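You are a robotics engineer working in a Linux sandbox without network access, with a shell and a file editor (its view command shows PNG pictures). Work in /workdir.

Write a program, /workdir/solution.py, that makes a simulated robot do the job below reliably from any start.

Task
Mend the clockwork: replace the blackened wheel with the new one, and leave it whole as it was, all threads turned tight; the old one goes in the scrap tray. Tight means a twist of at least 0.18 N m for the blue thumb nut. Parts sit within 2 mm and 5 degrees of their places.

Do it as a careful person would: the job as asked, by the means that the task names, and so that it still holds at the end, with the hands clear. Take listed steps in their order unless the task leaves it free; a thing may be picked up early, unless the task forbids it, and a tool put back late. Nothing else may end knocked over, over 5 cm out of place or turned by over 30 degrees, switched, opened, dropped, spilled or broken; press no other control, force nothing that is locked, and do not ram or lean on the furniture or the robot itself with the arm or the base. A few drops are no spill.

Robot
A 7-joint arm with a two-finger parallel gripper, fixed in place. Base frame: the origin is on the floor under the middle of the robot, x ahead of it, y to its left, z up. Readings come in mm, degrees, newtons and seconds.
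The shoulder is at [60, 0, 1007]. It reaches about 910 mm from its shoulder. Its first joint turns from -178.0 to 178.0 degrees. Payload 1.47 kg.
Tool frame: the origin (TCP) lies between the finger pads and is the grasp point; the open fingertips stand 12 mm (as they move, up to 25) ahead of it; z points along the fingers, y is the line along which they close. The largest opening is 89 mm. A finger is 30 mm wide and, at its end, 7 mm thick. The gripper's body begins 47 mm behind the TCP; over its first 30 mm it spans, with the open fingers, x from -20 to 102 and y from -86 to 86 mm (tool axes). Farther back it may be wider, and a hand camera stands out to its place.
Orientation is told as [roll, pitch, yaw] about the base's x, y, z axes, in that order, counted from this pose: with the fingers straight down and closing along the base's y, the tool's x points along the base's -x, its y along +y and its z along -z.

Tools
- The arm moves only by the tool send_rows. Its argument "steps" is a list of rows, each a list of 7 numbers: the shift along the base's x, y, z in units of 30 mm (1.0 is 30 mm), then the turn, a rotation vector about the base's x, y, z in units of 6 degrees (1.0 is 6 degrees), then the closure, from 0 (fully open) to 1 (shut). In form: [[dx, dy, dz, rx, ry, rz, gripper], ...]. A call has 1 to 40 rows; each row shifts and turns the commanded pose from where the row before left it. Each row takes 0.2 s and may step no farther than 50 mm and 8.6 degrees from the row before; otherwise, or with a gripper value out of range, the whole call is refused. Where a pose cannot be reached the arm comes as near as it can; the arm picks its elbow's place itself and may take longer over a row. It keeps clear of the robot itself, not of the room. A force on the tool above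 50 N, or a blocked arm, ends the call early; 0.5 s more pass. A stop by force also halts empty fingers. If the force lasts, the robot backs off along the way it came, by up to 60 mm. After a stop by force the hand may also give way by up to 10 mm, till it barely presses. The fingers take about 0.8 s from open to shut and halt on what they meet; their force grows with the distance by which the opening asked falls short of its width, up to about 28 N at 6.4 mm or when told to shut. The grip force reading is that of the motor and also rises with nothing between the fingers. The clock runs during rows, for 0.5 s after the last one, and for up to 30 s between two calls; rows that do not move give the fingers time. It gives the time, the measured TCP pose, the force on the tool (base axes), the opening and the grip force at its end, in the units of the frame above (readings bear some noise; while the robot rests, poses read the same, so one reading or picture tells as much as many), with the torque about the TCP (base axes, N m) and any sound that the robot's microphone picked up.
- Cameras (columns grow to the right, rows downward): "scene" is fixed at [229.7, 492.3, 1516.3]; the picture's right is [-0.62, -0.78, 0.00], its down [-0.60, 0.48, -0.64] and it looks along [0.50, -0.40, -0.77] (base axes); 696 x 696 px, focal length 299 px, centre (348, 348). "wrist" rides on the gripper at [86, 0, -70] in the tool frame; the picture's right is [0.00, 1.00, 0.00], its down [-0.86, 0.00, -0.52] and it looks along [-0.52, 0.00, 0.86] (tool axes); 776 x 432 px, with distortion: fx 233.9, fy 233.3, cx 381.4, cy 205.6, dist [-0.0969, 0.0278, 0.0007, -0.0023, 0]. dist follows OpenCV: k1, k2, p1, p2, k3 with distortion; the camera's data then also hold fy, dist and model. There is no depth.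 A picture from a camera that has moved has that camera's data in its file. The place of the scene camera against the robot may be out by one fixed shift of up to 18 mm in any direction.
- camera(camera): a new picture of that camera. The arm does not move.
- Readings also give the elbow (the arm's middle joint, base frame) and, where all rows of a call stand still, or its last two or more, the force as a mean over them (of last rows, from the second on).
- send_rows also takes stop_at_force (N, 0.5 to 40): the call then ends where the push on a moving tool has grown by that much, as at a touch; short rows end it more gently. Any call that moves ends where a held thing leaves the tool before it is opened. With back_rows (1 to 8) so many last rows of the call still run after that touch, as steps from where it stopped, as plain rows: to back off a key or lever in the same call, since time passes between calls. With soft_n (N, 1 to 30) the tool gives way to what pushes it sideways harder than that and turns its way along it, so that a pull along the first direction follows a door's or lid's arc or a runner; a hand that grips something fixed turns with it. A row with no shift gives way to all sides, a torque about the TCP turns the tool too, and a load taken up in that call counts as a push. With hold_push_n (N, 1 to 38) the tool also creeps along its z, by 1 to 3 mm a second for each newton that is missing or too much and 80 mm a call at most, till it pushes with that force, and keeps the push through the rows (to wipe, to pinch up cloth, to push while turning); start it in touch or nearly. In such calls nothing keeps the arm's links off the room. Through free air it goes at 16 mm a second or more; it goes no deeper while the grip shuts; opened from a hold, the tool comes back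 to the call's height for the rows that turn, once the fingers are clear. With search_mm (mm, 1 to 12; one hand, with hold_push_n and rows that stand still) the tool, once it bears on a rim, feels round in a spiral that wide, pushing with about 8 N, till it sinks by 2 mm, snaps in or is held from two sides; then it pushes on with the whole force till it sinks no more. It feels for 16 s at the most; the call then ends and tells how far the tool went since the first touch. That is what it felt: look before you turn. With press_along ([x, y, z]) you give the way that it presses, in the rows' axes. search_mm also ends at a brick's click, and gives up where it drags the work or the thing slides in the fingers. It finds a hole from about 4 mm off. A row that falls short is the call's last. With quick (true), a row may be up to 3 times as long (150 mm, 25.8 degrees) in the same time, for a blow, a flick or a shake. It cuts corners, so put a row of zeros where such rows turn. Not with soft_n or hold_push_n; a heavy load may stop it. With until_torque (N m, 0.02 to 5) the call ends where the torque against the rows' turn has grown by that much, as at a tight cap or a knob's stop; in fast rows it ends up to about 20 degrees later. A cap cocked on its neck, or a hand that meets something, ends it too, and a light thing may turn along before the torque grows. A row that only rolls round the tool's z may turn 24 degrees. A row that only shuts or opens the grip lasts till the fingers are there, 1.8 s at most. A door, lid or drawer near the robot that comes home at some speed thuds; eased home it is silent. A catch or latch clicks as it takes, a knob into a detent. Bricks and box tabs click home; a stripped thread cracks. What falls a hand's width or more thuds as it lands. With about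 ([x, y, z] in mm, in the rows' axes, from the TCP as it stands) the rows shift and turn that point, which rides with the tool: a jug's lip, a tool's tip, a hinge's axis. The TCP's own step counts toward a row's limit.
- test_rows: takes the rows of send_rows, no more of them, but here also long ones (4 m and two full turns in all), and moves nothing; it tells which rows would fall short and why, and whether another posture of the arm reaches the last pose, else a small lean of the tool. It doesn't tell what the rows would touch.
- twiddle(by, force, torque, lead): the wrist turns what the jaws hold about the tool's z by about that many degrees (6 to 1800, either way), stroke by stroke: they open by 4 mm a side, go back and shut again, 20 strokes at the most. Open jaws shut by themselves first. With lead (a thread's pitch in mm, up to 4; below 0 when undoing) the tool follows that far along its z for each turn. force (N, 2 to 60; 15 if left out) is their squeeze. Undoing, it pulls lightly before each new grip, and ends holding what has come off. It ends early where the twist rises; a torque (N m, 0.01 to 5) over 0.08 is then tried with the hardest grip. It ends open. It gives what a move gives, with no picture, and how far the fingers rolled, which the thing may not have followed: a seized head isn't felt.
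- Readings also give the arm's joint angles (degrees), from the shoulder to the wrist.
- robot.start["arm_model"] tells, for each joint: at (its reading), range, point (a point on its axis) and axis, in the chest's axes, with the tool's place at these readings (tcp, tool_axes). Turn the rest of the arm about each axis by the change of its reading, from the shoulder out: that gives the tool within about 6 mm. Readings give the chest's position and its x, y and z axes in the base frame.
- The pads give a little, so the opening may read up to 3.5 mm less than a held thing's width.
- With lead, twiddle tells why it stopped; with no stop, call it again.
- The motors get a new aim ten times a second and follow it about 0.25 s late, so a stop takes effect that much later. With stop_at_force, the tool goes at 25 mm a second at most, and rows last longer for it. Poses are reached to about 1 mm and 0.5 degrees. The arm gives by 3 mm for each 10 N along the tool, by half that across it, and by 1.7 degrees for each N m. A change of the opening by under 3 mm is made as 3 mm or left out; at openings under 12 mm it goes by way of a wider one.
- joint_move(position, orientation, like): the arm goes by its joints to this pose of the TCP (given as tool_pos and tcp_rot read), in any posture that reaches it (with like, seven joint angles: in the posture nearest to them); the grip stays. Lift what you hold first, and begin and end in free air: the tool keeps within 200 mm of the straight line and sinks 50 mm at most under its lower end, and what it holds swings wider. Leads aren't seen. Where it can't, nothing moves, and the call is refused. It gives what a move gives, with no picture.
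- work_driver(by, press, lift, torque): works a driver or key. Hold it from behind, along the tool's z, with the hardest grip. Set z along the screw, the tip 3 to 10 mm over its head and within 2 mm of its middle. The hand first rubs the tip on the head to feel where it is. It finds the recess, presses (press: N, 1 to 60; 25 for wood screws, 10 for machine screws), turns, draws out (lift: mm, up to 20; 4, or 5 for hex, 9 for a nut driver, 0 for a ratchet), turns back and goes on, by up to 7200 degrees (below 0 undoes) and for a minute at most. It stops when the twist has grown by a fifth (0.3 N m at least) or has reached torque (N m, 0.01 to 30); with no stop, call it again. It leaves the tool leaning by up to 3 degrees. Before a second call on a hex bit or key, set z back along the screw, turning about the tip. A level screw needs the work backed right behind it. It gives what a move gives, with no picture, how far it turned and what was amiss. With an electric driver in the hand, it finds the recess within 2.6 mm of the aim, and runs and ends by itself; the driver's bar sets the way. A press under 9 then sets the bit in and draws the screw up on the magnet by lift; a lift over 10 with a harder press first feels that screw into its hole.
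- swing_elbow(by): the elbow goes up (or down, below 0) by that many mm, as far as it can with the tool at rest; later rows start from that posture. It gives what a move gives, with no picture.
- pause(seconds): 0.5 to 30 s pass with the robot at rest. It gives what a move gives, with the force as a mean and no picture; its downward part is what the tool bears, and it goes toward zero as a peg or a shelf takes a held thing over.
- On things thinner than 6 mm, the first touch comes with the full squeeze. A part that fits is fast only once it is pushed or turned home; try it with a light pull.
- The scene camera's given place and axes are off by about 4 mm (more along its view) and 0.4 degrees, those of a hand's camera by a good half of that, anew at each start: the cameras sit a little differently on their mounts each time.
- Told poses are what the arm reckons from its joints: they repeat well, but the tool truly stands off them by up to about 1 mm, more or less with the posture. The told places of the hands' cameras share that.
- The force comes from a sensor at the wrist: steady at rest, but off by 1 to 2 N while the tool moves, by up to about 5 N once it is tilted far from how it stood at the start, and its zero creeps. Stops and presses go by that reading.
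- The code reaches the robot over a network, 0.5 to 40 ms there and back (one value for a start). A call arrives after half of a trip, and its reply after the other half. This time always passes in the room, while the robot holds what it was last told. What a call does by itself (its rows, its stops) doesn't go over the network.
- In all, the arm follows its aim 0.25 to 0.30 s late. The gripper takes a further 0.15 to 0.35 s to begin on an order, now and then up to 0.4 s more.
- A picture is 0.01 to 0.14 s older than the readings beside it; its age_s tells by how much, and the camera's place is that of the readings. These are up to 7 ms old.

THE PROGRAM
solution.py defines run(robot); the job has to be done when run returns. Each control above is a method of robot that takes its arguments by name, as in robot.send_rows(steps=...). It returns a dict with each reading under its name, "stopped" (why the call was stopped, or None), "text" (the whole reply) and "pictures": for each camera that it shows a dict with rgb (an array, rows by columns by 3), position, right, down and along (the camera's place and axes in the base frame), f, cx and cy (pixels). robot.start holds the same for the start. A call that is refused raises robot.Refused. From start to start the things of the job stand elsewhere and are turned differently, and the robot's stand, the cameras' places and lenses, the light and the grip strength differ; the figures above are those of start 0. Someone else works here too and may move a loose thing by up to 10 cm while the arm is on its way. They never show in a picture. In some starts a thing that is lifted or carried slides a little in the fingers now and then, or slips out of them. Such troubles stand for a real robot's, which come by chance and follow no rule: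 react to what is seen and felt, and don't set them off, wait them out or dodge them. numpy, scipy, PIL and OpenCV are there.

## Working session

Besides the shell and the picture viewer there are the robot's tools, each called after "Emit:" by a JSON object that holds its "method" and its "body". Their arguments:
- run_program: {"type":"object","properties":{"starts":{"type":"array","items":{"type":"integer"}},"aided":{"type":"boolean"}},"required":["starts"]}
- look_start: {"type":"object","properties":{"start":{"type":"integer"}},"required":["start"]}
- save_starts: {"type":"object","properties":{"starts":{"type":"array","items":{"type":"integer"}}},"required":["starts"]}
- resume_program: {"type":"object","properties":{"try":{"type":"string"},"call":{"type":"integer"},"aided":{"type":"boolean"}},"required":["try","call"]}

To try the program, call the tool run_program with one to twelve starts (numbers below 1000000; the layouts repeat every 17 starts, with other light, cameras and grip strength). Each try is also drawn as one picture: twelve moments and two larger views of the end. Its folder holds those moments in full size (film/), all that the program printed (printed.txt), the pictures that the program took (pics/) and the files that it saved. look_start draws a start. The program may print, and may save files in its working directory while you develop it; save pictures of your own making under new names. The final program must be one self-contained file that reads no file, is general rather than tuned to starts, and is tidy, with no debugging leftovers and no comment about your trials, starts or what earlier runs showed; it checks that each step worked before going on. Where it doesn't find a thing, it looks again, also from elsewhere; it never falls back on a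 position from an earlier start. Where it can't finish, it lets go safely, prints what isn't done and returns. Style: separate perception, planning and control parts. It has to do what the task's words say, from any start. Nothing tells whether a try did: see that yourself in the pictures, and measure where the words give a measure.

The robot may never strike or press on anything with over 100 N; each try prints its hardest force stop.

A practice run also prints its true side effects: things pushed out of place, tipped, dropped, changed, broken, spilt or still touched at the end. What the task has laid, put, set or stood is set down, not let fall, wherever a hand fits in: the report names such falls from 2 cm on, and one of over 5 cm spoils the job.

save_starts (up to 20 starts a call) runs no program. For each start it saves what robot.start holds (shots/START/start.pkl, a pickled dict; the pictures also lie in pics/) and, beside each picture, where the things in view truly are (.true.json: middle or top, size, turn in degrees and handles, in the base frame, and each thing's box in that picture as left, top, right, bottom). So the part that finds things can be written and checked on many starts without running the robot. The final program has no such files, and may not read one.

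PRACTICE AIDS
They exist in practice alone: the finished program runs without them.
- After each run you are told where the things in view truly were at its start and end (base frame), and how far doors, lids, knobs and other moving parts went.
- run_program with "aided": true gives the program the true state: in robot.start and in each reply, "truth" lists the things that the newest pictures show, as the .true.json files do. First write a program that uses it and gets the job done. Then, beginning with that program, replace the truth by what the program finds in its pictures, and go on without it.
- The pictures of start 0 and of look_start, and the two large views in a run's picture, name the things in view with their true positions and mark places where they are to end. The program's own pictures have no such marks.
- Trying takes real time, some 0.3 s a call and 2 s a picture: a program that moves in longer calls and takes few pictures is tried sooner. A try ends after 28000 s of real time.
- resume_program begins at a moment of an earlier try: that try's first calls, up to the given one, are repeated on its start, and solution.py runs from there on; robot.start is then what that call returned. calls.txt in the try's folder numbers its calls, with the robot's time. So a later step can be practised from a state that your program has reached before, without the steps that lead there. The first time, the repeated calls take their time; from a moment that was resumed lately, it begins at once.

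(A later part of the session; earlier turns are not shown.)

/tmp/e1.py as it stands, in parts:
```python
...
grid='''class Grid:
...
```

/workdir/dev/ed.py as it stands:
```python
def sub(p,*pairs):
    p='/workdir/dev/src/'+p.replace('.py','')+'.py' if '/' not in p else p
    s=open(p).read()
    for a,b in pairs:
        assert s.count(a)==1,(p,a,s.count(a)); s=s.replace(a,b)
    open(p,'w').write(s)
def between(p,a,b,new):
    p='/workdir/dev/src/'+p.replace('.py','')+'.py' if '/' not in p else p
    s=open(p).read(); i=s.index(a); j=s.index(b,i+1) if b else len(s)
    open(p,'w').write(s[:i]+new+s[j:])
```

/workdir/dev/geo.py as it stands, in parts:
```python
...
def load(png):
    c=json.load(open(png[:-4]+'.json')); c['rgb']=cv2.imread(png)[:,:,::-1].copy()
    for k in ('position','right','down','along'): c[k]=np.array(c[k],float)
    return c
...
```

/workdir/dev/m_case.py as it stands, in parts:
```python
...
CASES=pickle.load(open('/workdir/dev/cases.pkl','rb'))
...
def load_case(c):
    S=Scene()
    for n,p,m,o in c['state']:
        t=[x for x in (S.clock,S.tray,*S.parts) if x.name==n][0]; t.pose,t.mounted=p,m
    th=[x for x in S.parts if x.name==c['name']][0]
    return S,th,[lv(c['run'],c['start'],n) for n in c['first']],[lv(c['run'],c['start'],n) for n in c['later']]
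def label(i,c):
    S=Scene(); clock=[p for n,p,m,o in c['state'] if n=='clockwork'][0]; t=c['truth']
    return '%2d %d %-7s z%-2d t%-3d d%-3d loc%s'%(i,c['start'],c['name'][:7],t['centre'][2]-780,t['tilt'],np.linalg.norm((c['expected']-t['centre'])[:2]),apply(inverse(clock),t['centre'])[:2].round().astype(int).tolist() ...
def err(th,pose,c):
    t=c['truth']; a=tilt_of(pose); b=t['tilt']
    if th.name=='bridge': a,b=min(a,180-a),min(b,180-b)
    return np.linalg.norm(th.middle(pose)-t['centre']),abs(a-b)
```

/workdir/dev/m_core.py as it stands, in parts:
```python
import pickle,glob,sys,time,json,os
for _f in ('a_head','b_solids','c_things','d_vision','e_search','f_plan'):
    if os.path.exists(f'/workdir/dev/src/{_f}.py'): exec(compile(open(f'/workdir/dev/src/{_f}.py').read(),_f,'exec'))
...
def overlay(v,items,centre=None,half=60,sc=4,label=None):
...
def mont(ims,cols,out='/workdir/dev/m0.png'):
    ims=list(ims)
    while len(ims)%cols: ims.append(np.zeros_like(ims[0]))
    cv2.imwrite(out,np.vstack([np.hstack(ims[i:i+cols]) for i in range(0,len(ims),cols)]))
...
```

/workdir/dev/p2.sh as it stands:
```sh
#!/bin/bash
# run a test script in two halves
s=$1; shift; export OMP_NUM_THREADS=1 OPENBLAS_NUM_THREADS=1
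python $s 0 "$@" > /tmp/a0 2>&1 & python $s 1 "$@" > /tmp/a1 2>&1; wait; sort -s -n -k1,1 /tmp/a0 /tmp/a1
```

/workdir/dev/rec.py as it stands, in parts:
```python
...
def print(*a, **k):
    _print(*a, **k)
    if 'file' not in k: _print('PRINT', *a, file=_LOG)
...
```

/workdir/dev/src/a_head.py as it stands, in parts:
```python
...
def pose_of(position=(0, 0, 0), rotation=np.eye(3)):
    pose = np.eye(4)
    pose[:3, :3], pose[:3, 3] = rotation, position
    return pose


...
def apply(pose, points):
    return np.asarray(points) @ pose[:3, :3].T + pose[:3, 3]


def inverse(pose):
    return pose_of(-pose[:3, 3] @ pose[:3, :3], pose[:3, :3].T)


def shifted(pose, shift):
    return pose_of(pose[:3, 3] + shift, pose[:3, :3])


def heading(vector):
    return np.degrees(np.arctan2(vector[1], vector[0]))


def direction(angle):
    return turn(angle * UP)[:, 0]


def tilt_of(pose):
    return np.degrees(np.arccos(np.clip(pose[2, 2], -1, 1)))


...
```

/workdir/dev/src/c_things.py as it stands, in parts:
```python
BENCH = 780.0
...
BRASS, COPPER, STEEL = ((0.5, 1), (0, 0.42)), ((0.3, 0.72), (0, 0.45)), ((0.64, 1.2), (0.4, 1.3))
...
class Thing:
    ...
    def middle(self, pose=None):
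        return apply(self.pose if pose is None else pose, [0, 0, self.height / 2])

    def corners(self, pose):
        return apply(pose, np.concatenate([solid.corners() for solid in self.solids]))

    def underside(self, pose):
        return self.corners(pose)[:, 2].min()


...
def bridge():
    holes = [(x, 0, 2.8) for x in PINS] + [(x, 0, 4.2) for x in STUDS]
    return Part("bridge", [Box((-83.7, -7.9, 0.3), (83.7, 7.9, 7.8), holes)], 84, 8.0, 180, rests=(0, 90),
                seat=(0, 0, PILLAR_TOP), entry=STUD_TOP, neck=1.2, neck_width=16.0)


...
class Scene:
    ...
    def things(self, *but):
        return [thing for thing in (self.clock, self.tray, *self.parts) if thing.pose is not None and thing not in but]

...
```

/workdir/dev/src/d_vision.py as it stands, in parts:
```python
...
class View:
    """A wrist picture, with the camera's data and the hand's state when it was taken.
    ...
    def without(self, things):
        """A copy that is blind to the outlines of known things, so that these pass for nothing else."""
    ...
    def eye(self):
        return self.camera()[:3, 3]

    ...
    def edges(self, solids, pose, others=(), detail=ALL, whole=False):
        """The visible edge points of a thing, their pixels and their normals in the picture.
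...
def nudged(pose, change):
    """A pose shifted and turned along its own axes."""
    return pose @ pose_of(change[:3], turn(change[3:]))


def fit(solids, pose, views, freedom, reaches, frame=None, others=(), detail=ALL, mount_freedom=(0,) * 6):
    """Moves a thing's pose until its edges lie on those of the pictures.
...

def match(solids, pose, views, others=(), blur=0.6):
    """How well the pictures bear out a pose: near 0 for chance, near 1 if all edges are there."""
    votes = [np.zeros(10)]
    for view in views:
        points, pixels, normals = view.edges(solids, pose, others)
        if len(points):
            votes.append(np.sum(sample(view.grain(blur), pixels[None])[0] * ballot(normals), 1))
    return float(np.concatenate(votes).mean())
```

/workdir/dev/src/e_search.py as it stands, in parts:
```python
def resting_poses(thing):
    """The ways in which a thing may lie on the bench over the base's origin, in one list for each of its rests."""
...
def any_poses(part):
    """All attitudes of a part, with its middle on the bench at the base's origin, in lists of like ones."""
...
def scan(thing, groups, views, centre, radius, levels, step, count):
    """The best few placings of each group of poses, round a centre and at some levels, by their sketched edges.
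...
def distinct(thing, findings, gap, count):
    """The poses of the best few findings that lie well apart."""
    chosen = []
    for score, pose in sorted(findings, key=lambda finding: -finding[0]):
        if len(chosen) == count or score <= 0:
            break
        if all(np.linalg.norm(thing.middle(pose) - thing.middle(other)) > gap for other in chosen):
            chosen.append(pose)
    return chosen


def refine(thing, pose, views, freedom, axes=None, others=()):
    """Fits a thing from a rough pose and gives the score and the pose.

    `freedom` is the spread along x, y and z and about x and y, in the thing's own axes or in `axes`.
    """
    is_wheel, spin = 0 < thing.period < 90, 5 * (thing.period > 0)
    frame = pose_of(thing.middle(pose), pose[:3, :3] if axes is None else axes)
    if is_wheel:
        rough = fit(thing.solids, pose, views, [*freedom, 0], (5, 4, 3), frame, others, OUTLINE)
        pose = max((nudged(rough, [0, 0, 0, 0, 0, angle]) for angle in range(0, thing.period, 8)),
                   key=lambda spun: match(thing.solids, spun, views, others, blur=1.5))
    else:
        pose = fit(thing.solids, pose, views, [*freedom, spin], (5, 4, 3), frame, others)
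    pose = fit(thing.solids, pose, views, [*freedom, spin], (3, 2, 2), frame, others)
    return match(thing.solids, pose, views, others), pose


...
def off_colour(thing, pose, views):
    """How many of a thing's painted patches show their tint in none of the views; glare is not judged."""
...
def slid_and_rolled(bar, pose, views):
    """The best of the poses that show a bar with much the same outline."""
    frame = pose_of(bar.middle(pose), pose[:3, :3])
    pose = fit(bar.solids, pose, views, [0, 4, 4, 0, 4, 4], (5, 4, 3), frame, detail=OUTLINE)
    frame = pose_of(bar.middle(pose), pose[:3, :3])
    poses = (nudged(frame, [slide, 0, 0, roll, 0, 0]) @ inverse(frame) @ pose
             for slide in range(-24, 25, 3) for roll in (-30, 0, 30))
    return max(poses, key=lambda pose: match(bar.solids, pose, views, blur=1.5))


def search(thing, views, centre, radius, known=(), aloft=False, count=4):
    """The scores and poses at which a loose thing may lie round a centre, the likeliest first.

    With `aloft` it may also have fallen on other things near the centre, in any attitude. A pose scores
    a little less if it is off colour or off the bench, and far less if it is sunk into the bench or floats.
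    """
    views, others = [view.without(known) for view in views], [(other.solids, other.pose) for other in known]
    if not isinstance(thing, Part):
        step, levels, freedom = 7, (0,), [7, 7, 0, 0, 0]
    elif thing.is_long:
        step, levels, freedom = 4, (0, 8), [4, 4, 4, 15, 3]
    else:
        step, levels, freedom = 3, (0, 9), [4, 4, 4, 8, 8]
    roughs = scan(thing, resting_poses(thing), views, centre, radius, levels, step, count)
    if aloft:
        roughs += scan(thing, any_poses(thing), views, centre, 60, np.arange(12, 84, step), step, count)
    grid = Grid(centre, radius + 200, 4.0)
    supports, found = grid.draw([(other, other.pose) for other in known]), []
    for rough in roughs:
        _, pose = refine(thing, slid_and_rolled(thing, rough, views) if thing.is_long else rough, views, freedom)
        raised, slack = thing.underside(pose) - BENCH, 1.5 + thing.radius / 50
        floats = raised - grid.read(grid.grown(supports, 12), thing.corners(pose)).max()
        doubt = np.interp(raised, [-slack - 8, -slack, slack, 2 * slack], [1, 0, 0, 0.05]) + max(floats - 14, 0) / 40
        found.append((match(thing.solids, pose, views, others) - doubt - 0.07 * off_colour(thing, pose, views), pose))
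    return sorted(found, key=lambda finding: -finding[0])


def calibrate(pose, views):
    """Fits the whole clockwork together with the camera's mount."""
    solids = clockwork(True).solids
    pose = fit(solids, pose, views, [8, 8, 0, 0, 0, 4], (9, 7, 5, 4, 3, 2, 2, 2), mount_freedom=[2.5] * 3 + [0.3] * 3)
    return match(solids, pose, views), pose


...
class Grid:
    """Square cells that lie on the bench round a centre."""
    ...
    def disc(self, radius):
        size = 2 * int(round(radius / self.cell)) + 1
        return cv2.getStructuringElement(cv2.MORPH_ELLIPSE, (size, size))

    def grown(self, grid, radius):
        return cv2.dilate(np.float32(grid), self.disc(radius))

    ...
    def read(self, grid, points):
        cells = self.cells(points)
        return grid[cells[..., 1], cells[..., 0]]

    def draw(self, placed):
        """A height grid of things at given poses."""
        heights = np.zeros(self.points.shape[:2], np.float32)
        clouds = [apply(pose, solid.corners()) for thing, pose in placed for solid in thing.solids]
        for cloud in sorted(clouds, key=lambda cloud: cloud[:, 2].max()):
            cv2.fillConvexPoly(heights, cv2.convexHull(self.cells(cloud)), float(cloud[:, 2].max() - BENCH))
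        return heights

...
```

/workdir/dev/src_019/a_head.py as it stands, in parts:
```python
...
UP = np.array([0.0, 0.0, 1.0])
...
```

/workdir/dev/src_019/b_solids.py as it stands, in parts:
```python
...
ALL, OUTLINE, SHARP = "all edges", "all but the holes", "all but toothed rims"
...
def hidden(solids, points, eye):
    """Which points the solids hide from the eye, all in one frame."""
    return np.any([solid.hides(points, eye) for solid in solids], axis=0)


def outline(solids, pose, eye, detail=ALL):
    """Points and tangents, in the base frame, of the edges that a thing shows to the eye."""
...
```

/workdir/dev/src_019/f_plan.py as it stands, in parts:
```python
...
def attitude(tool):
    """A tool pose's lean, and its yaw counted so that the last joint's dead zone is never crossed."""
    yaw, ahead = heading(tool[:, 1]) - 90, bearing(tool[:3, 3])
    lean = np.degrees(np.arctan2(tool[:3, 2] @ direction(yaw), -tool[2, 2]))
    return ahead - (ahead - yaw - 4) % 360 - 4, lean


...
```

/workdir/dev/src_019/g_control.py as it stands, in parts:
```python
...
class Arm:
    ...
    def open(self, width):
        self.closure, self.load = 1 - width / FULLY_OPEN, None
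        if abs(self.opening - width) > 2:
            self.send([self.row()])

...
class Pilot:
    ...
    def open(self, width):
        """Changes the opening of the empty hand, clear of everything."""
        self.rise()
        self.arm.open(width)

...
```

```bash
cd /workdir; python - <<'E'
exec(open('/workdir/dev/ed.py').read())
sub('e_search',("return cv2.dilate(np.float32(grid), self.disc(radius))","return cv2.dilate(np.float32(grid), self.disc(radius)).astype(grid.dtype)"),
("supports, found = grid.draw([(other, other.pose) for other in known]), []","supports, found = grid.grown(grid.draw([(other, other.pose) for other in known]), 12), []"),
("grid.read(grid.grown(supports, 12), thing","grid.read(supports, thing"))
E
cat > dev/t34.py <<'E'
# search ranking; MODE=first|mid
exec(open('/workdir/dev/m_case.py').read())
sel=[int(a) for a in sys.argv[2:]] or range(len(CASES)); MODE=os.environ.get('MODE','first'); out={}
for i in list(sel)[int(sys.argv[1])::2]:
    c=CASES[i]; S,th,F,Lt=load_case(c); t0=time.time(); centre=c['expected'] if MODE=='first' else np.array(c['truth']['centre'],float)+[3,-2,0]
    V=F if MODE=='first' else Lt[:3] if MODE=='mid' else Lt
    R=search(th,V,centre,130 if MODE=='first' else 45,S.things(th),np.linalg.norm((centre-S.clock.middle())[:2])<200); out[i]=R
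    E=[err(th,p,c) for s,p in R]; k=[j for j,e in enumerate(E) if e[0]<5 and e[1]<15]; far=[j for j,e in enumerate(E) if e[0]>12]
    print(label(i,c),'| top %.2f e%.0f/%.0f'%(R[0][0],*E[0]) if R else '| none','| rank',k[0] if k else None,'%.2f'%R[k[0]][0] if k else '','| false %.2f'%R[far[0]][0] if far else '','%.0fs'%(time.time()-t0),flush=True)
pickle.dump(out,open(f'/tmp/res_{MODE}_{sys.argv[1]}.pkl','wb'))
E
dev/p2.sh dev/t34.py
```

```text
 0 200 first t z6  t180 d57  loc[-160, 50] | top 0.68 e2/0 | rank 0 0.68 | false 0.47 7s
 1 200 first t z12 t90  d6   loc[-111, 138] | top 0.50 e3/0 | rank 0 0.50 | false 0.34 8s
 2 200 first t z6  t0   d1   loc[-130, 110] | top 0.88 e2/1 | rank 0 0.88 | false 0.32 8s
 3 200 second  z47 t68  d31  loc[39, 27] | top 0.56 e2/0 | rank 0 0.56 | false 0.31 8s
 4 201 bridge  z32 t97  d29  loc[-59, -51] | top 0.52 e17/1 | rank 2 0.48 | false 0.52 24s
 5 202 first t z6  t0   d38  loc[-119, 32] | top 0.87 e3/2 | rank 0 0.87 | false 0.33 8s
 6 202 second  z38 t145 d26  loc[61, 34] | top 0.53 e4/0 | rank 0 0.53 | false 0.35 8s
 7 203 first t z6  t0   d23  loc[-119, 151] | top 0.86 e2/3 | rank 0 0.86 | false 0.32 2s
 8 203 second  z45 t25  d33  loc[46, 26] | top 0.41 e6/8 | rank None  | false 0.29 8s
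 9 204 second  z12 t90  d8   loc[-301, 43] | top 0.31 e4/1 | rank 0 0.31 | false 0.22 3s
10 204 bridge  z51 t10  d31  loc[-13, 36] | top 0.65 e1/1 | rank 0 0.65 | false 0.35 24s
11 204 silver  z15 t53  d77  loc[-131, 16] | top 0.19 e3/94 | rank 3 0.15 | false 0.18 12s
12 204 copper  z68 t0   d37  loc[-9, 0] | top 0.50 e1/1 | rank 0 0.50 | false 0.17 12s
13 204 new whe z15 t0   d3   loc[-171, 60] | top 0.66 e2/1 | rank 0 0.66 | false 0.18 14s
14 205 first t z6  t0   d20  loc[-125, 106] | top 0.85 e2/2 | rank 0 0.85 | false 0.36 8s
15 205 bridge  z45 t118 d26  loc[-3, 32] | top 0.75 e63/55 | rank 3 0.49 | false 0.75 27s
16 206 second  z6  t0   d33  loc[-104, 139] | top 0.86 e2/2 | rank 0 0.86 | false 0.31 2s
17 206 bridge  z4  t0   d67  loc[11, 141] | top 0.48 e3/6 | rank 0 0.48 | false 0.37 26s
18 206 silver  z46 t121 d37  loc[39, 34] | top 0.37 e2/2 | rank 0 0.37 | false 0.27 12s
19 206 silver  z15 t54  d1   loc[-375, 103] | top 0.57 e2/1 | rank 0 0.57 | false 0.15 5s
20 206 blacken z41 t0   d44  loc[-31, 1] | top 0.56 e1/1 | rank 0 0.56 | false 0.42 12s
21 207 bridge  z43 t13  d21  loc[-2, 26] | top 0.69 e1/2 | rank 0 0.69 | false 0.41 23s
22 207 silver  z47 t105 d30  loc[28, 34] | top 0.40 e1/1 | rank 0 0.40 | false 0.11 12s
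23 207 silver  z15 t0   d5   loc[-174, 249] | top 0.71 e1/1 | rank 0 0.71 | false 0.15 5s
24 207 copper  z41 t0   d30  loc[66, 32] | top 0.56 e2/0 | rank 0 0.56 | false 0.25 13s
25 207 new whe z41 t0   d47  loc[-74, 84] | top 0.50 e1/0 | rank 0 0.50 | false 0.36 12s
26 207 silver  z15 t52  d58  loc[-74, 109] | top 0.40 e2/0 | rank 0 0.40 | false 0.25 11s
27 207 silver  z15 t51  d14  loc[-67, 237] | top 0.49 e1/1 | rank 0 0.49 | false 0.20 5s
28 207 bridge  z4  t0   d80  loc[12, 127] | top 0.45 e38/85 | rank None  | false 0.45 25s
29 207 first t z32 t0   d44  loc[63, 91] | top 0.72 e1/0 | rank 0 0.72 | false 0.40 8s
30 208 second  z6  t180 d161 loc[47, 187] | top 0.29 e133/139 | rank None  | false 0.29 7s
31 208 second  z12 t90  d5   loc[-192, 168] | top 0.58 e2/2 | rank 0 0.58 | false 0.24 3s
32 208 silver  z15 t0   d13  loc[-100, 153] | top 0.73 e2/0 | rank 0 0.73 | false 0.27 12s
33 208 copper  z41 t0   d39  loc[71, 50] | top 0.60 e2/0 | rank 0 0.60 | false 0.22 12s
34 208 new whe z67 t24  d23  loc[-47, 16] | top 0.40 e2/0 | rank 0 0.40 | false 0.24 11s
35 208 copper  z15 t136 d94  loc[133, 7] | top 0.47 e2/0 | rank 0 0.47 | false 0.14 12s
36 208 copper  z15 t0   d11  loc[-250, 194] | top 0.59 e2/1 | rank 0 0.59 | false 0.34 5s
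37 208 bridge  z4  t0   d96  loc[24, 164] | top 0.60 e2/4 | rank 0 0.60 | false 0.38 23s
38 208 second  z6  t0   d73  loc[-34, 132] | top 0.77 e1/4 | rank 0 0.77 | false 0.26 8s
39 209 second  z71 t0   d32  loc[46, -4] | top 0.63 e1/1 | rank 0 0.63 | false 0.29 7s
40 209 bridge  z4  t180 d37  loc[-166, -2] | top 0.62 e2/15 | rank None  | false 0.35 23s
41 209 bridge  z24 t166 d94  loc[-360, -24] | top 0.27 e264/35 | rank None  | false 0.27 7s
42 209 blacken z40 t131 d38  loc[-48, -24] | top 0.68 e1/0 | rank 0 0.68 | false 0.57 11s
43 209 blacken z16 t7   d41  loc[-74, -66] | top 0.65 e1/1 | rank 0 0.65 | false 0.28 13s
44 209 copper  z15 t0   d42  loc[-146, -12] | top 0.55 e2/0 | rank 0 0.55 | false 0.13 12s
45 209 silver  z43 t65  d47  loc[-68, 28] | top 0.37 e54/46 | rank None  | false 0.37 13s
46 210 first t z12 t90  d100 loc[-173, 40] | top 0.40 e4/1 | rank 0 0.40 | false 0.30 7s
47 211 bridge  z79 t0   d33  loc[-15, -1] | top 0.44 e2/5 | rank 0 0.44 | false 0.29 25s
48 211 silver  z16 t146 d24  loc[-138, -1] | top 0.67 e1/2 | rank 0 0.67 | false 0.19 12s
```

```bash
cd /workdir; python - <<'E'
exec(open('/workdir/dev/ed.py').read())
between('e_search','def search(','def calibrate','''def at_rest(thing, pose):
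    """The pose nearest to a given one in which a thing would lie on the bench."""
    rest = min(thing.rests, key=lambda rest: abs(rest - tilt_of(pose)))
    aside = heading(pose[2, :2] * [not thing.is_long, 1])
    upward = np.sin(np.radians(rest)) * direction(aside) + np.cos(np.radians(rest)) * UP
    turned = pose_of(rotation=pose[:3, :3] @ Rotation.align_vectors(pose[2, :3], upward)[0].as_matrix())
    turned = shifted(turned, thing.middle(pose) - thing.middle(turned))
    return shifted(turned, (BENCH - (thing.underside(turned) if rest else turned[2, 3])) * UP)


def search(thing, views, centre, radius, known=(), aloft=False, count=4):
    """The scores and poses at which a loose thing may lie round a centre, the likeliest first.

    With `aloft` it may also have fallen on other things near the centre, in any attitude. A pose scores a
    little less if it is off colour or not at rest on the bench, and far less if it is sunk in it or floats.
    """
    views, others = [view.without(known) for view in views], [(other.solids, other.pose) for other in known]
    is_part, grid = isinstance(thing, Part), Grid(centre, radius + 200, 4.0)
    supports = grid.grown(grid.draw([(other, other.pose) for other in known]), 12)
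    step, levels = (4 if thing.is_long else 3, (0, 9)) if is_part else (7, (0,))
    roughs, found = scan(thing, resting_poses(thing), views, centre, radius, levels, step, count), []
    if aloft:
        roughs += scan(thing, any_poses(thing), views, centre, 60, np.arange(12, 84, step), step, count)

    def weigh(pose, doubt):
        found.append((match(thing.solids, pose, views, others, unseen=0.2) - doubt
                      - 0.07 * off_colour(thing, pose, views), pose))

    for rough in roughs:
        if thing.is_long:
            rough = slid_and_rolled(thing, rough, views)
        if thing.underside(rough) < BENCH + 6:
            weigh(refine(thing, at_rest(thing, rough), views, [step + 1, step + 1, 0, 0, 0], np.eye(3))[1], 0)
        if is_part:
            _, pose = refine(thing, rough, views, [4, 4, 4, 12, 3] if thing.is_long else [4, 4, 4, 8, 8])
            raised = thing.underside(pose) - BENCH
            floats = raised - grid.read(supports, thing.corners(pose)).max()
            weigh(pose, 0.06 + max(-raised - 1.5, 0) / 8 + max(floats - 14, 0) / 40)
    return sorted(found, key=lambda finding: -finding[0])


''')
sub('e_search',("""    return max(poses, key=lambda pose: match(bar.solids, pose, views, blur=1.5))
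""","""    pose = max(poses, key=lambda pose: match(bar.solids, pose, views, blur=1.5, unseen=0.2))
    return pose if tilt_of(pose) < 90 else nudged(pose, [0, 0, bar.height, 180, 0, 0])
"""))
sub('d_vision',('''def match(solids, pose, views, others=(), blur=0.6):
    """How well the pictures bear out a pose: near 0 for chance, near 1 if all edges are there."""
    votes = [np.zeros(10)]
    for view in views:
        points, pixels, normals = view.edges(solids, pose, others)
''','''def match(solids, pose, views, others=(), blur=0.6, unseen=0.0):
    """How well the pictures bear out a pose: near 0 for chance, near 1 if all edges are there.

    `unseen` is the share of the edges that are out of sight which counts as missing.
    """
    votes = [np.zeros(10)]
    for view in views:
        points, pixels, normals = view.edges(solids, pose, others)
        if unseen:
            votes.append(np.zeros(int(unseen * (len(outline(solids, pose, view.eye)[0]) - len(points)))))
'''))
E
dev/p2.sh dev/t34.py
```

```text
 0 200 first t z6  t180 d57  loc[-160, 50] | top 0.60 e1/180 | rank 1 0.60 | false 0.38 9s
 1 200 first t z12 t90  d6   loc[-111, 138] | top 0.49 e3/0 | rank 0 0.49 | false 0.33 9s
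 2 200 first t z6  t0   d1   loc[-130, 110] | top 0.87 e2/0 | rank 0 0.87 | false 0.31 9s
 3 200 second  z47 t68  d31  loc[39, 27] | top 0.52 e2/0 | rank 0 0.52 | false 0.29 8s
 4 201 bridge  z32 t97  d29  loc[-59, -51] | top 0.42 e3/0 | rank 0 0.42 | false 0.41 27s
 5 202 first t z6  t0   d38  loc[-119, 32] | top 0.86 e3/0 | rank 0 0.86 | false 0.32 7s
 6 202 second  z38 t145 d26  loc[61, 34] | top 0.51 e4/0 | rank 0 0.51 | false 0.31 8s
 7 203 first t z6  t0   d23  loc[-119, 151] | top 0.86 e2/0 | rank 0 0.86 | false 0.31 3s
 8 203 second  z45 t25  d33  loc[46, 26] | top 0.37 e6/8 | rank None  | false 0.26 8s
 9 204 second  z12 t90  d8   loc[-301, 43] | top 0.35 e3/0 | rank 0 0.35 | false 0.19 3s
10 204 bridge  z51 t10  d31  loc[-13, 36] | top 0.56 e1/1 | rank 0 0.56 | false 0.35 28s
11 204 silver  z15 t53  d77  loc[-131, 16] | top 0.15 e2/93 | rank 5 0.09 | false 0.13 15s
12 204 copper  z68 t0   d37  loc[-9, 0] | top 0.48 e1/1 | rank 0 0.48 | false 0.14 13s
13 204 new whe z15 t0   d3   loc[-171, 60] | top 0.59 e1/0 | rank 0 0.59 | false 0.20 15s
14 205 first t z6  t0   d20  loc[-125, 106] | top 0.85 e2/0 | rank 0 0.85 | false 0.35 9s
15 205 bridge  z45 t118 d26  loc[-3, 32] | top 0.48 e67/62 | rank 4 0.43 | false 0.48 27s
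16 206 second  z6  t0   d33  loc[-104, 139] | top 0.86 e2/0 | rank 0 0.86 | false 0.30 3s
17 206 bridge  z4  t0   d67  loc[11, 141] | top 0.55 e2/0 | rank 0 0.55 | false 0.32 31s
18 206 silver  z46 t121 d37  loc[39, 34] | top 0.35 e2/2 | rank 0 0.35 | false 0.07 15s
19 206 silver  z15 t54  d1   loc[-375, 103] | top 0.51 e2/1 | rank 0 0.51 | false 0.14 6s
20 206 blacken z41 t0   d44  loc[-31, 1] | top 0.53 e1/1 | rank 0 0.53 | false 0.39 18s
21 207 bridge  z43 t13  d21  loc[-2, 26] | top 0.62 e1/2 | rank 0 0.62 | false 0.31 26s
22 207 silver  z47 t105 d30  loc[28, 34] | top 0.38 e1/1 | rank 0 0.38 | false 0.12 14s
23 207 silver  z15 t0   d5   loc[-174, 249] | top 0.70 e1/0 | rank 0 0.70 | false 0.15 7s
24 207 copper  z41 t0   d30  loc[66, 32] | top 0.54 e2/0 | rank 0 0.54 | false 0.15 15s
25 207 new whe z41 t0   d47  loc[-74, 84] | top 0.43 e1/0 | rank 0 0.43 | false 0.30 14s
26 207 silver  z15 t52  d58  loc[-74, 109] | top 0.29 e2/2 | rank 0 0.29 | false 0.14 16s
27 207 silver  z15 t51  d14  loc[-67, 237] | top 0.44 e1/3 | rank 0 0.44 | false 0.13 6s
28 207 bridge  z4  t0   d80  loc[12, 127] | top 0.55 e1/0 | rank 0 0.55 | false 0.37 26s
29 207 first t z32 t0   d44  loc[63, 91] | top 0.70 e1/0 | rank 0 0.70 | false 0.33 9s
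30 208 second  z6  t180 d161 loc[47, 187] | top 0.22 e141/154 | rank None  | false 0.22 7s
31 208 second  z12 t90  d5   loc[-192, 168] | top 0.58 e2/0 | rank 0 0.58 | false 0.20 4s
32 208 silver  z15 t0   d13  loc[-100, 153] | top 0.73 e2/0 | rank 0 0.73 | false 0.26 15s
33 208 copper  z41 t0   d39  loc[71, 50] | top 0.57 e2/0 | rank 0 0.57 | false 0.18 15s
34 208 new whe z67 t24  d23  loc[-47, 16] | top 0.37 e2/0 | rank 0 0.37 | false 0.22 14s
35 208 copper  z15 t136 d94  loc[133, 7] | top 0.44 e2/2 | rank 0 0.44 | false 0.11 14s
36 208 copper  z15 t0   d11  loc[-250, 194] | top 0.60 e2/0 | rank 0 0.60 | false 0.25 6s
37 208 bridge  z4  t0   d96  loc[24, 164] | top 0.58 e2/0 | rank 0 0.58 | false 0.39 29s
38 208 second  z6  t0   d73  loc[-34, 132] | top 0.78 e1/0 | rank 0 0.78 | false 0.25 8s
39 209 second  z71 t0   d32  loc[46, -4] | top 0.56 e1/1 | rank 0 0.56 | false 0.25 9s
40 209 bridge  z4  t180 d37  loc[-166, -2] | top 0.68 e2/0 | rank 0 0.68 | false 0.39 30s
41 209 bridge  z24 t166 d94  loc[-360, -24] | top 0.22 e261/18 | rank None  | false 0.22 8s
42 209 blacken z40 t131 d38  loc[-48, -24] | top 0.64 e1/0 | rank 0 0.64 | false 0.54 14s
43 209 blacken z16 t7   d41  loc[-74, -66] | top 0.59 e1/7 | rank 0 0.59 | false 0.22 15s
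44 209 copper  z15 t0   d42  loc[-146, -12] | top 0.56 e1/0 | rank 0 0.56 | false 0.07 14s
45 209 silver  z43 t65  d47  loc[-68, 28] | top 0.17 e54/46 | rank None  | false 0.17 15s
46 210 first t z12 t90  d100 loc[-173, 40] | top 0.38 e4/0 | rank 0 0.38 | false 0.29 8s
47 211 bridge  z79 t0   d33  loc[-15, -1] | top 0.37 e2/5 | rank 0 0.37 | false 0.25 28s
48 211 silver  z16 t146 d24  loc[-138, -1] | top 0.64 e1/0 | rank 0 0.64 | false 0.17 16s
```

```bash
cd /workdir; cat > dev/t35.py <<'E'
# overlay of findings: MODE case,rank ...
exec(open('/workdir/dev/m_case.py').read())
MODE=os.environ.get('MODE','first'); R={}
for k in '01': R.update(pickle.load(open(f'/tmp/res_{MODE}_{k}.pkl','rb')))
ims=[]
for a in sys.argv[1:]:
    i,r=a.split(','); i=int(i); c=CASES[i]; S,th,F,Lt=load_case(c); V=F if MODE=='first' else Lt[:3]
    if r=='f': r=[j for j,(s,p) in enumerate(R[i]) if err(th,p,c)[0]>12][0]
    s,p=R[i][int(r)] if r!='t' else (0,c['pose'])
    for v in V:
        w=v.without(S.things(th)); w.rgb=v.rgb.copy(); w.rgb[w.explained>0]//=2
        ims.append(cv2.resize(overlay(w,[(th.solids,p)],th.middle(p),half=110 if th.is_long else 50,sc=4,label='%s %.2f z%.0f t%.0f'%(a,s,th.underside(p)-780,tilt_of(p))),(300,300),interpolation=cv2.INTER_AREA))
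mont(ims,6)
E
python dev/t35.py 15,0 42,f 11,5 11,t 37,f 40,f 0,f 14,f 20,f 45,t
```

```text
(no output)
```

View /workdir/dev/m0.png

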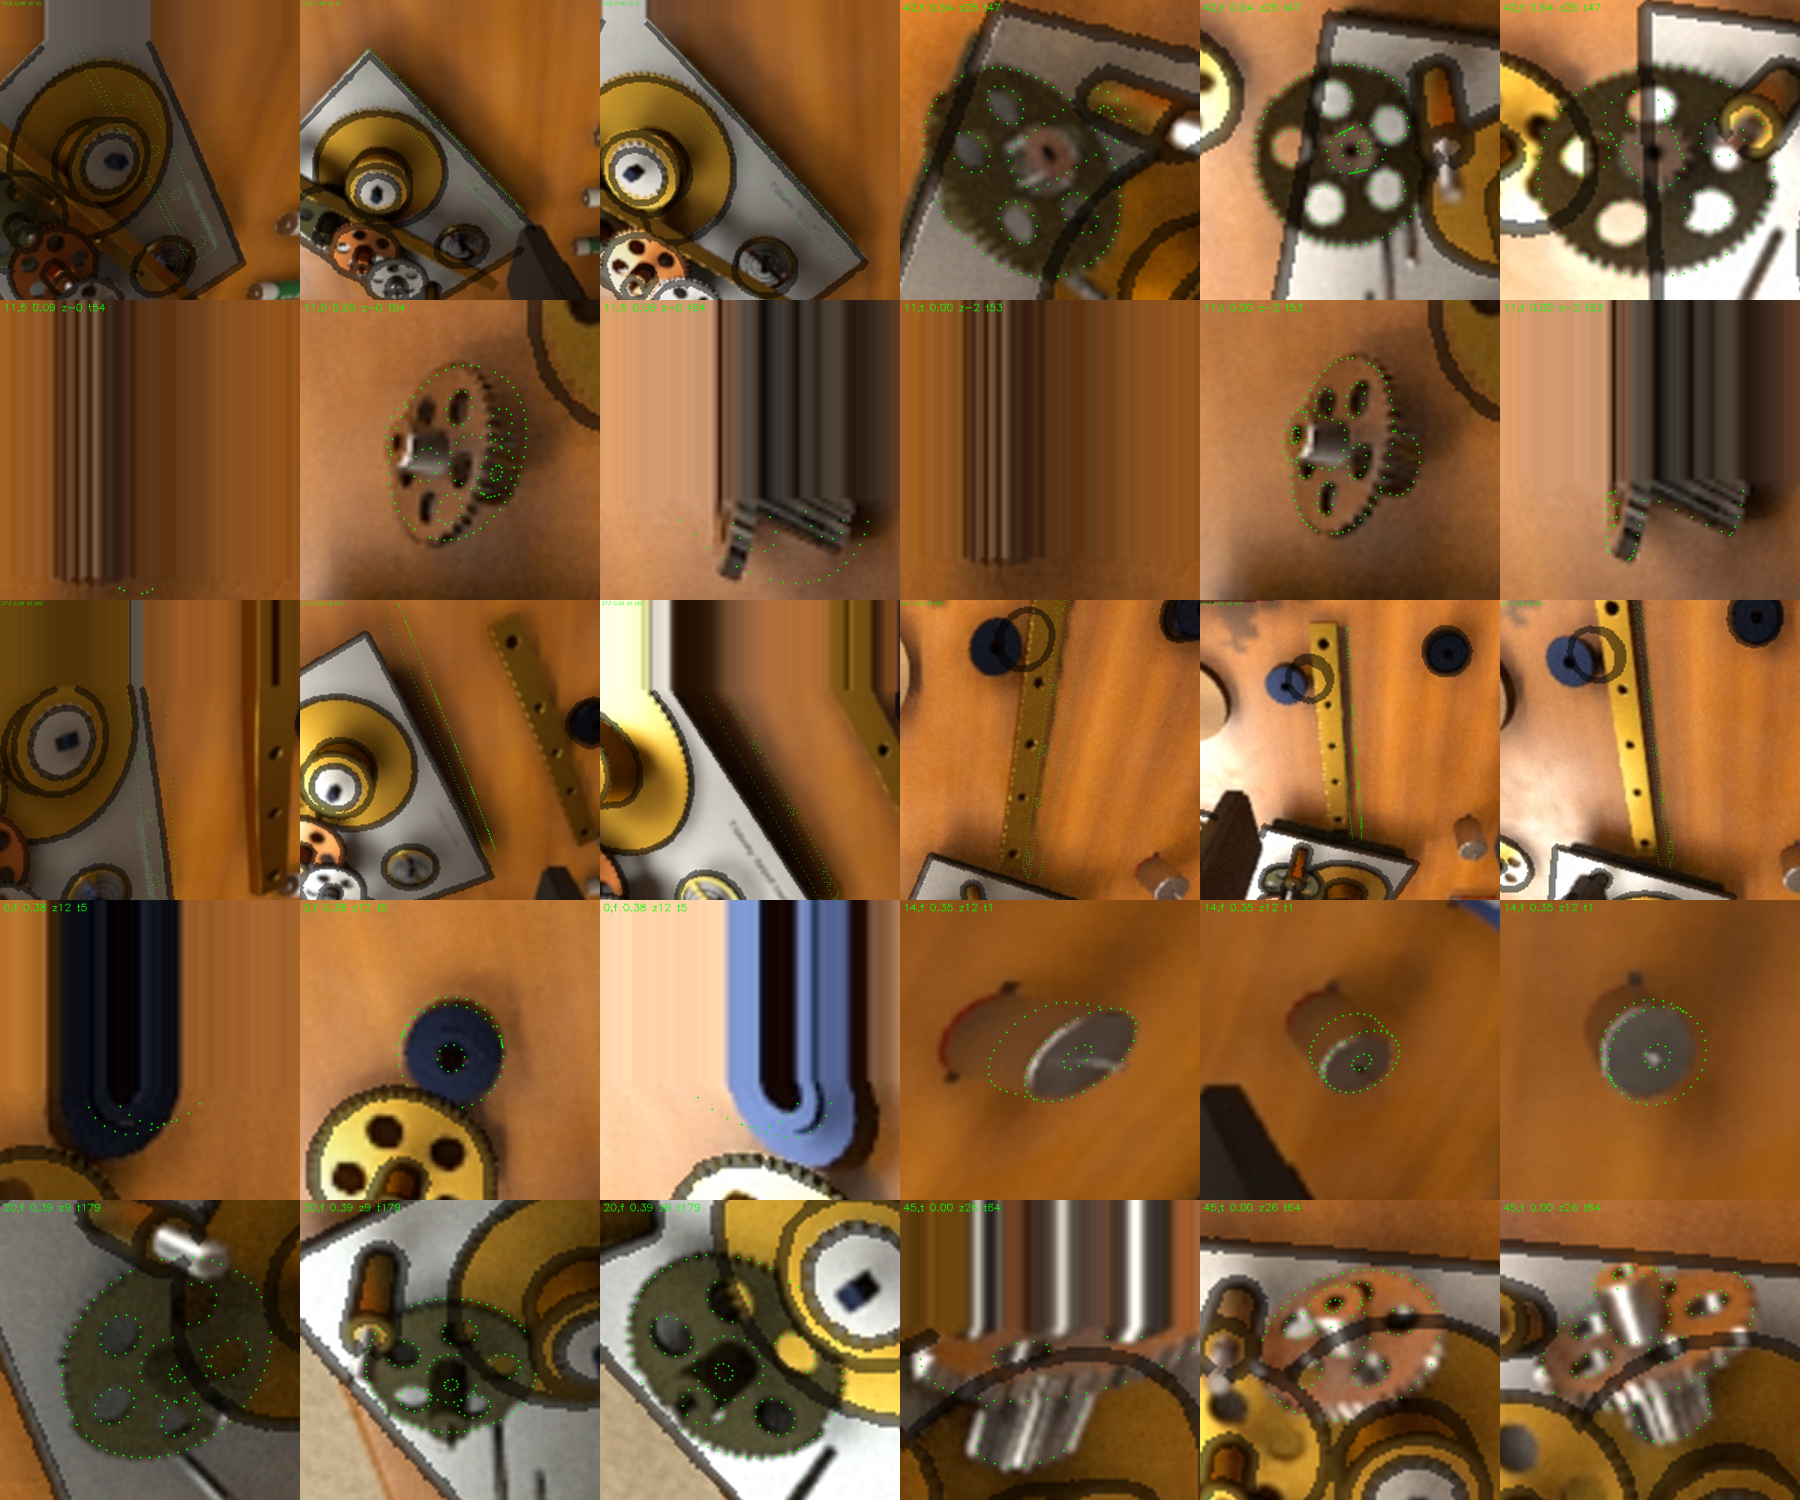

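```bash
cd /workdir; python - <<'E'
exec(open('/workdir/dev/ed.py').read())
sub('e_search',("""        if all(np.linalg.norm(thing.middle(pose) - thing.middle(other)) > gap for other in chosen):
""","""        if all(np.linalg.norm(thing.middle(pose) - thing.middle(other)) > gap or pose[:3, 2] @ other[:3, 2] < 0.8
               for other in chosen):
"""),("that lie well apart.","that differ well in place or in tilt."))
s=open('/workdir/dev/m_case.py').read()
s=s[:s.index('def err')]+'''def err(th,pose,c):
    t=c['truth']; a=tilt_of(pose); b=t['tilt']; d=th.middle(pose)-t['centre']
    if th.name=='bridge': return np.linalg.norm(d),abs(min(a,180-a)-min(b,180-b))
    if c['pose'] is not None and 10<b<170 and not (c['start']==202 and b==145): return np.linalg.norm(d),np.degrees(np.arccos(np.clip(pose[:3,2]@c['pose'][:3,2],-1,1)))
    return np.linalg.norm(d),abs(a-b)
'''
open('/workdir/dev/m_case.py','w').write(s)
E
cat > dev/t33.py <<'E'
# rank of truth in raw scans, for gradient blurs
exec(open('/workdir/dev/m_case.py').read())
sel=[int(a) for a in sys.argv[2:]] or range(len(CASES)); g0=View.gradients
for i in list(sel)[int(sys.argv[1])::2]:
    c=CASES[i]; S,th,F,Lt=load_case(c); o=[]
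    for VV,centre,rad in ((F,c['expected'],130),(Lt[:3],np.array(c['truth']['centre'],float)+[3,-2,0],45),(Lt[3:],np.array(c['truth']['centre'],float)+[-3,-1,0],45)):
      for b in (1.0,1.5,2.0):
        View.gradients=lambda s,blur:g0(s,b if blur==1.0 else blur)
        V=[v.without(S.things(th)) for v in VV]; step=3; high=c['truth']['centre'][2]>798; G=any_poses(th) if high else resting_poses(th)
        R=scan(th,G,V,centre,min(60,rad) if high else rad,np.arange(12,84,step) if high else (0,9),step,20)
        k=[j%20 for j,p in enumerate(R) if err(th,p,c)[0]<6 and err(th,p,c)[1]<28]; o.append('%2s'%(min(k) if k else '-'))
      o.append('|')
    print(label(i,c),' '.join(o),flush=True)
E
dev/p2.sh dev/t33.py 3 8 11 18 19 22 26 27 34 35 45 9 46 48
```

```text
 3 200 second  z47 t68  d31  loc[39, 27]  1  0  0 |  7 11 12 | 13 17  0 |
 8 203 second  z45 t25  d33  loc[46, 26]  2  1  1 |  1  2  1 |  0  0  5 |
 9 204 second  z12 t90  d8   loc[-301, 43]  1  1  1 |  6  8  8 |  9  6  5 |
11 204 silver  z15 t53  d77  loc[-131, 16]  2  4  7 | 10  9  9 |  4  3  4 |
18 206 silver  z46 t121 d37  loc[39, 34]  0  0  0 |  1 18 16 |  0  0 16 |
19 206 silver  z15 t54  d1   loc[-375, 103]  0  0  0 |  6  5  6 |  5  5  5 |
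22 207 silver  z47 t105 d30  loc[28, 34]  0  0  0 |  0  0  0 |  0  0  0 |
26 207 silver  z15 t52  d58  loc[-74, 109]  0  0  0 |  7  7  5 |  6  6  5 |
27 207 silver  z15 t51  d14  loc[-67, 237]  0  0  0 |  8  6  5 |  5  4  4 |
34 208 new whe z67 t24  d23  loc[-47, 16]  0  0  0 |  0  0  0 |  0  0  0 |
35 208 copper  z15 t136 d94  loc[133, 7]  0  0  0 |  4  4  4 |  5  5  5 |
45 209 silver  z43 t65  d47  loc[-68, 28]  5  9 14 |  0  0  1 |  0  0  0 |
46 210 first t z12 t90  d100 loc[-173, 40]  1  1  1 |  5  5  4 |  4  4  4 |
48 211 silver  z16 t146 d24  loc[-138, -1]  0  0  0 |  7  4  5 |  4  4  4 |
```

```bash
cd /workdir; python - <<'E'
exec(open('/workdir/dev/ed.py').read())
sub('e_search',("""    is_wheel, spin = 0 < thing.period < 90, 5 * (thing.period > 0)
    frame = pose_of(thing.middle(pose), pose[:3, :3] if axes is None else axes)
    if is_wheel:
        rough = fit(thing.solids, pose, views, [*freedom, 0], (5, 4, 3), frame, others, OUTLINE)
        pose = max((nudged(rough, [0, 0, 0, 0, 0, angle]) for angle in range(0, thing.period, 8)),
                   key=lambda spun: match(thing.solids, spun, views, others, blur=1.5))
    else:
        pose = fit(thing.solids, pose, views, [*freedom, spin], (5, 4, 3), frame, others)
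    pose = fit(thing.solids, pose, views, [*freedom, spin], (3, 2, 2), frame, others)
""","""    is_wheel, frame = 0 < thing.period < 90, pose_of(thing.middle(pose), pose[:3, :3] if axes is None else axes)
    pose = fit(thing.solids, pose, views, [*freedom, 5], (5, 4, 3), frame, others, OUTLINE if is_wheel else ALL)
    if is_wheel:
        pose = max((nudged(pose, [0, 0, 0, 0, 0, angle]) for angle in range(0, thing.period, 6)),
                   key=lambda spun: match(thing.solids, spun, views, others, blur=1.5))
    pose = fit(thing.solids, pose, views, [*freedom, 5], (3, 2, 2), frame, others)
"""),
("""        found.append((match(thing.solids, pose, views, others, unseen=0.2) - doubt
                      - 0.07 * off_colour(thing, pose, views), pose))
""","""        doubt += 0.07 * off_colour(thing, pose, views) + buried(thing, pose, others)
        found.append((match(thing.solids, pose, views, others, unseen=0.2) - doubt, pose))
"""),
("known=(), aloft=False, count=4","known=(), aloft=False, count=6"),
("def search(",'''def buried(thing, pose, others):
    """The share of a thing's core that would be inside others."""
    corners = thing.corners(pose)
    core = np.linspace(corners, thing.middle(pose), 5)[1:-1].reshape(-1, 3)
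    return sum(hidden(solids, *[apply(inverse(at), core)] * 2).mean() for solids, at in others)


def search('''),
("is sunk in it or floats.","is sunk in anything or floats."))
sub('c_things',("""rests=(0, 90),
""","""rests=(0, 90),
                paints=[(np.array(list(product(range(-56, 57, 16), (-7.8, 7.8), (0.4, 7.7)))), BRASS)][:0],
"""))
sub('c_things',("""                paints=[(np.array(list(product(range(-56, 57, 16), (-7.8, 7.8), (0.4, 7.7)))), BRASS)][:0],
""",""))
E
MODE=mid dev/p2.sh dev/t34.py
```

```text
 0 200 first t z6  t180 d57  loc[-160, 50] | top 0.69 e1/0 | rank 0 0.69 | false 0.20 10s
 1 200 first t z12 t90  d6   loc[-111, 138] | top 0.53 e3/178 | rank 1 0.53 | false 0.09 10s
 2 200 first t z6  t0   d1   loc[-130, 110] | top 0.84 e2/0 | rank 0 0.84 | false 0.26 9s
 3 200 second  z47 t68  d31  loc[39, 27] | top 0.54 e2/1 | rank 0 0.54 | false 0.18 8s
 4 201 bridge  z32 t97  d29  loc[-59, -51] | top 0.14 e58/22 | rank None  | false 0.14 31s
 5 202 first t z6  t0   d38  loc[-119, 32] | top 0.86 e4/0 | rank 0 0.86 | false 0.24 9s
 6 202 second  z38 t145 d26  loc[61, 34] | top 0.56 e3/109 | rank 1 0.55 | false 0.09 8s
 7 203 first t z6  t0   d23  loc[-119, 151] | top 0.84 e2/0 | rank 0 0.84 | false -0.50 10s
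 8 203 second  z45 t25  d33  loc[46, 26] | top 0.54 e3/3 | rank 0 0.54 | false 0.24 8s
 9 204 second  z12 t90  d8   loc[-301, 43] | top 0.57 e1/1 | rank 0 0.57 | false 0.18 3s
10 204 bridge  z51 t10  d31  loc[-13, 36] | top 0.57 e2/0 | rank 0 0.57 | false 0.28 30s
11 204 silver  z15 t53  d77  loc[-131, 16] | top 0.43 e1/1 | rank 0 0.43 | false 0.11 17s
12 204 copper  z68 t0   d37  loc[-9, 0] | top 0.31 e3/3 | rank 0 0.31 | false 0.09 15s
13 204 new whe z15 t0   d3   loc[-171, 60] | top 0.67 e1/0 | rank 0 0.67 | false 0.16 18s
14 205 first t z6  t0   d20  loc[-125, 106] | top 0.84 e2/0 | rank 0 0.84 | false 0.21 10s
15 205 bridge  z45 t118 d26  loc[-3, 32] | top 0.36 e4/3 | rank 0 0.36 | false 0.06 37s
16 206 second  z6  t0   d33  loc[-104, 139] | top 0.84 e2/0 | rank 0 0.84 | false 0.23 10s
17 206 bridge  z4  t0   d67  loc[11, 141] | top 0.69 e2/0 | rank 0 0.69 | false 0.48 34s
18 206 silver  z46 t121 d37  loc[39, 34] | top 0.35 e3/2 | rank 0 0.35 | false 0.07 16s
19 206 silver  z15 t54  d1   loc[-375, 103] | top 0.55 e1/1 | rank 0 0.55 | false 0.16 6s
20 206 blacken z41 t0   d44  loc[-31, 1] | top 0.51 e2/1 | rank 0 0.51 | false 0.22 18s
21 207 bridge  z43 t13  d21  loc[-2, 26] | top 0.61 e1/3 | rank 0 0.61 | false 0.14 30s
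22 207 silver  z47 t105 d30  loc[28, 34] | top 0.38 e1/0 | rank 0 0.38 | false 0.07 17s
23 207 silver  z15 t0   d5   loc[-174, 249] | top 0.70 e1/0 | rank 0 0.70 | false 0.16 6s
24 207 copper  z41 t0   d30  loc[66, 32] | top 0.50 e1/0 | rank 0 0.50 | false -0.04 16s
25 207 new whe z41 t0   d47  loc[-74, 84] | top 0.54 e1/0 | rank 0 0.54 | false 0.20 18s
26 207 silver  z15 t52  d58  loc[-74, 109] | top 0.44 e0/3 | rank 0 0.44 | false 0.13 19s
27 207 silver  z15 t51  d14  loc[-67, 237] | top 0.45 e1/4 | rank 0 0.45 | false 0.13 7s
28 207 bridge  z4  t0   d80  loc[12, 127] | top 0.73 e1/0 | rank 0 0.73 | false 0.34 32s
29 207 first t z32 t0   d44  loc[63, 91] | top 0.68 e1/1 | rank 0 0.68 | false 0.18 9s
30 208 second  z6  t180 d161 loc[47, 187] | top 0.75 e1/180 | rank 7 0.65 | false 0.21 10s
31 208 second  z12 t90  d5   loc[-192, 168] | top 0.51 e1/1 | rank 0 0.51 | false 0.10 2s
32 208 silver  z15 t0   d13  loc[-100, 153] | top 0.71 e2/0 | rank 0 0.71 | false 0.14 19s
33 208 copper  z41 t0   d39  loc[71, 50] | top 0.54 e2/0 | rank 0 0.54 | false 0.07 17s
34 208 new whe z67 t24  d23  loc[-47, 16] | top 0.49 e2/1 | rank 0 0.49 | false 0.34 17s
35 208 copper  z15 t136 d94  loc[133, 7] | top 0.51 e2/1 | rank 0 0.51 | false 0.17 19s
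36 208 copper  z15 t0   d11  loc[-250, 194] | top 0.71 e2/0 | rank 0 0.71 | false 0.16 7s
37 208 bridge  z4  t0   d96  loc[24, 164] | top 0.73 e1/0 | rank 0 0.73 | false 0.41 34s
38 208 second  z6  t0   d73  loc[-34, 132] | top 0.85 e1/0 | rank 0 0.85 | false 0.27 8s
39 209 second  z71 t0   d32  loc[46, -4] | top 0.50 e1/9 | rank 0 0.50 | false 0.23 9s
40 209 bridge  z4  t180 d37  loc[-166, -2] | top 0.63 e2/0 | rank 0 0.63 | false 0.31 31s
41 209 bridge  z24 t166 d94  loc[-360, -24] | top 0.40 e12/55 | rank None  | false 0.40 8s
42 209 blacken z40 t131 d38  loc[-48, -24] | top 0.57 e1/0 | rank 0 0.57 | false 0.45 15s
43 209 blacken z16 t7   d41  loc[-74, -66] | top 0.62 e2/0 | rank 0 0.62 | false 0.08 17s
44 209 copper  z15 t0   d42  loc[-146, -12] | top 0.65 e2/0 | rank 0 0.65 | false 0.18 19s
45 209 silver  z43 t65  d47  loc[-68, 28] | top 0.16 e2/10 | rank 0 0.16 | false 0.02 15s
46 210 first t z12 t90  d100 loc[-173, 40] | top 0.48 e1/2 | rank 0 0.48 | false 0.37 9s
47 211 bridge  z79 t0   d33  loc[-15, -1] | top 0.61 e1/2 | rank 0 0.61 | false 0.29 29s
48 211 silver  z16 t146 d24  loc[-138, -1] | top 0.55 e1/1 | rank 0 0.55 | false 0.11 18s
```

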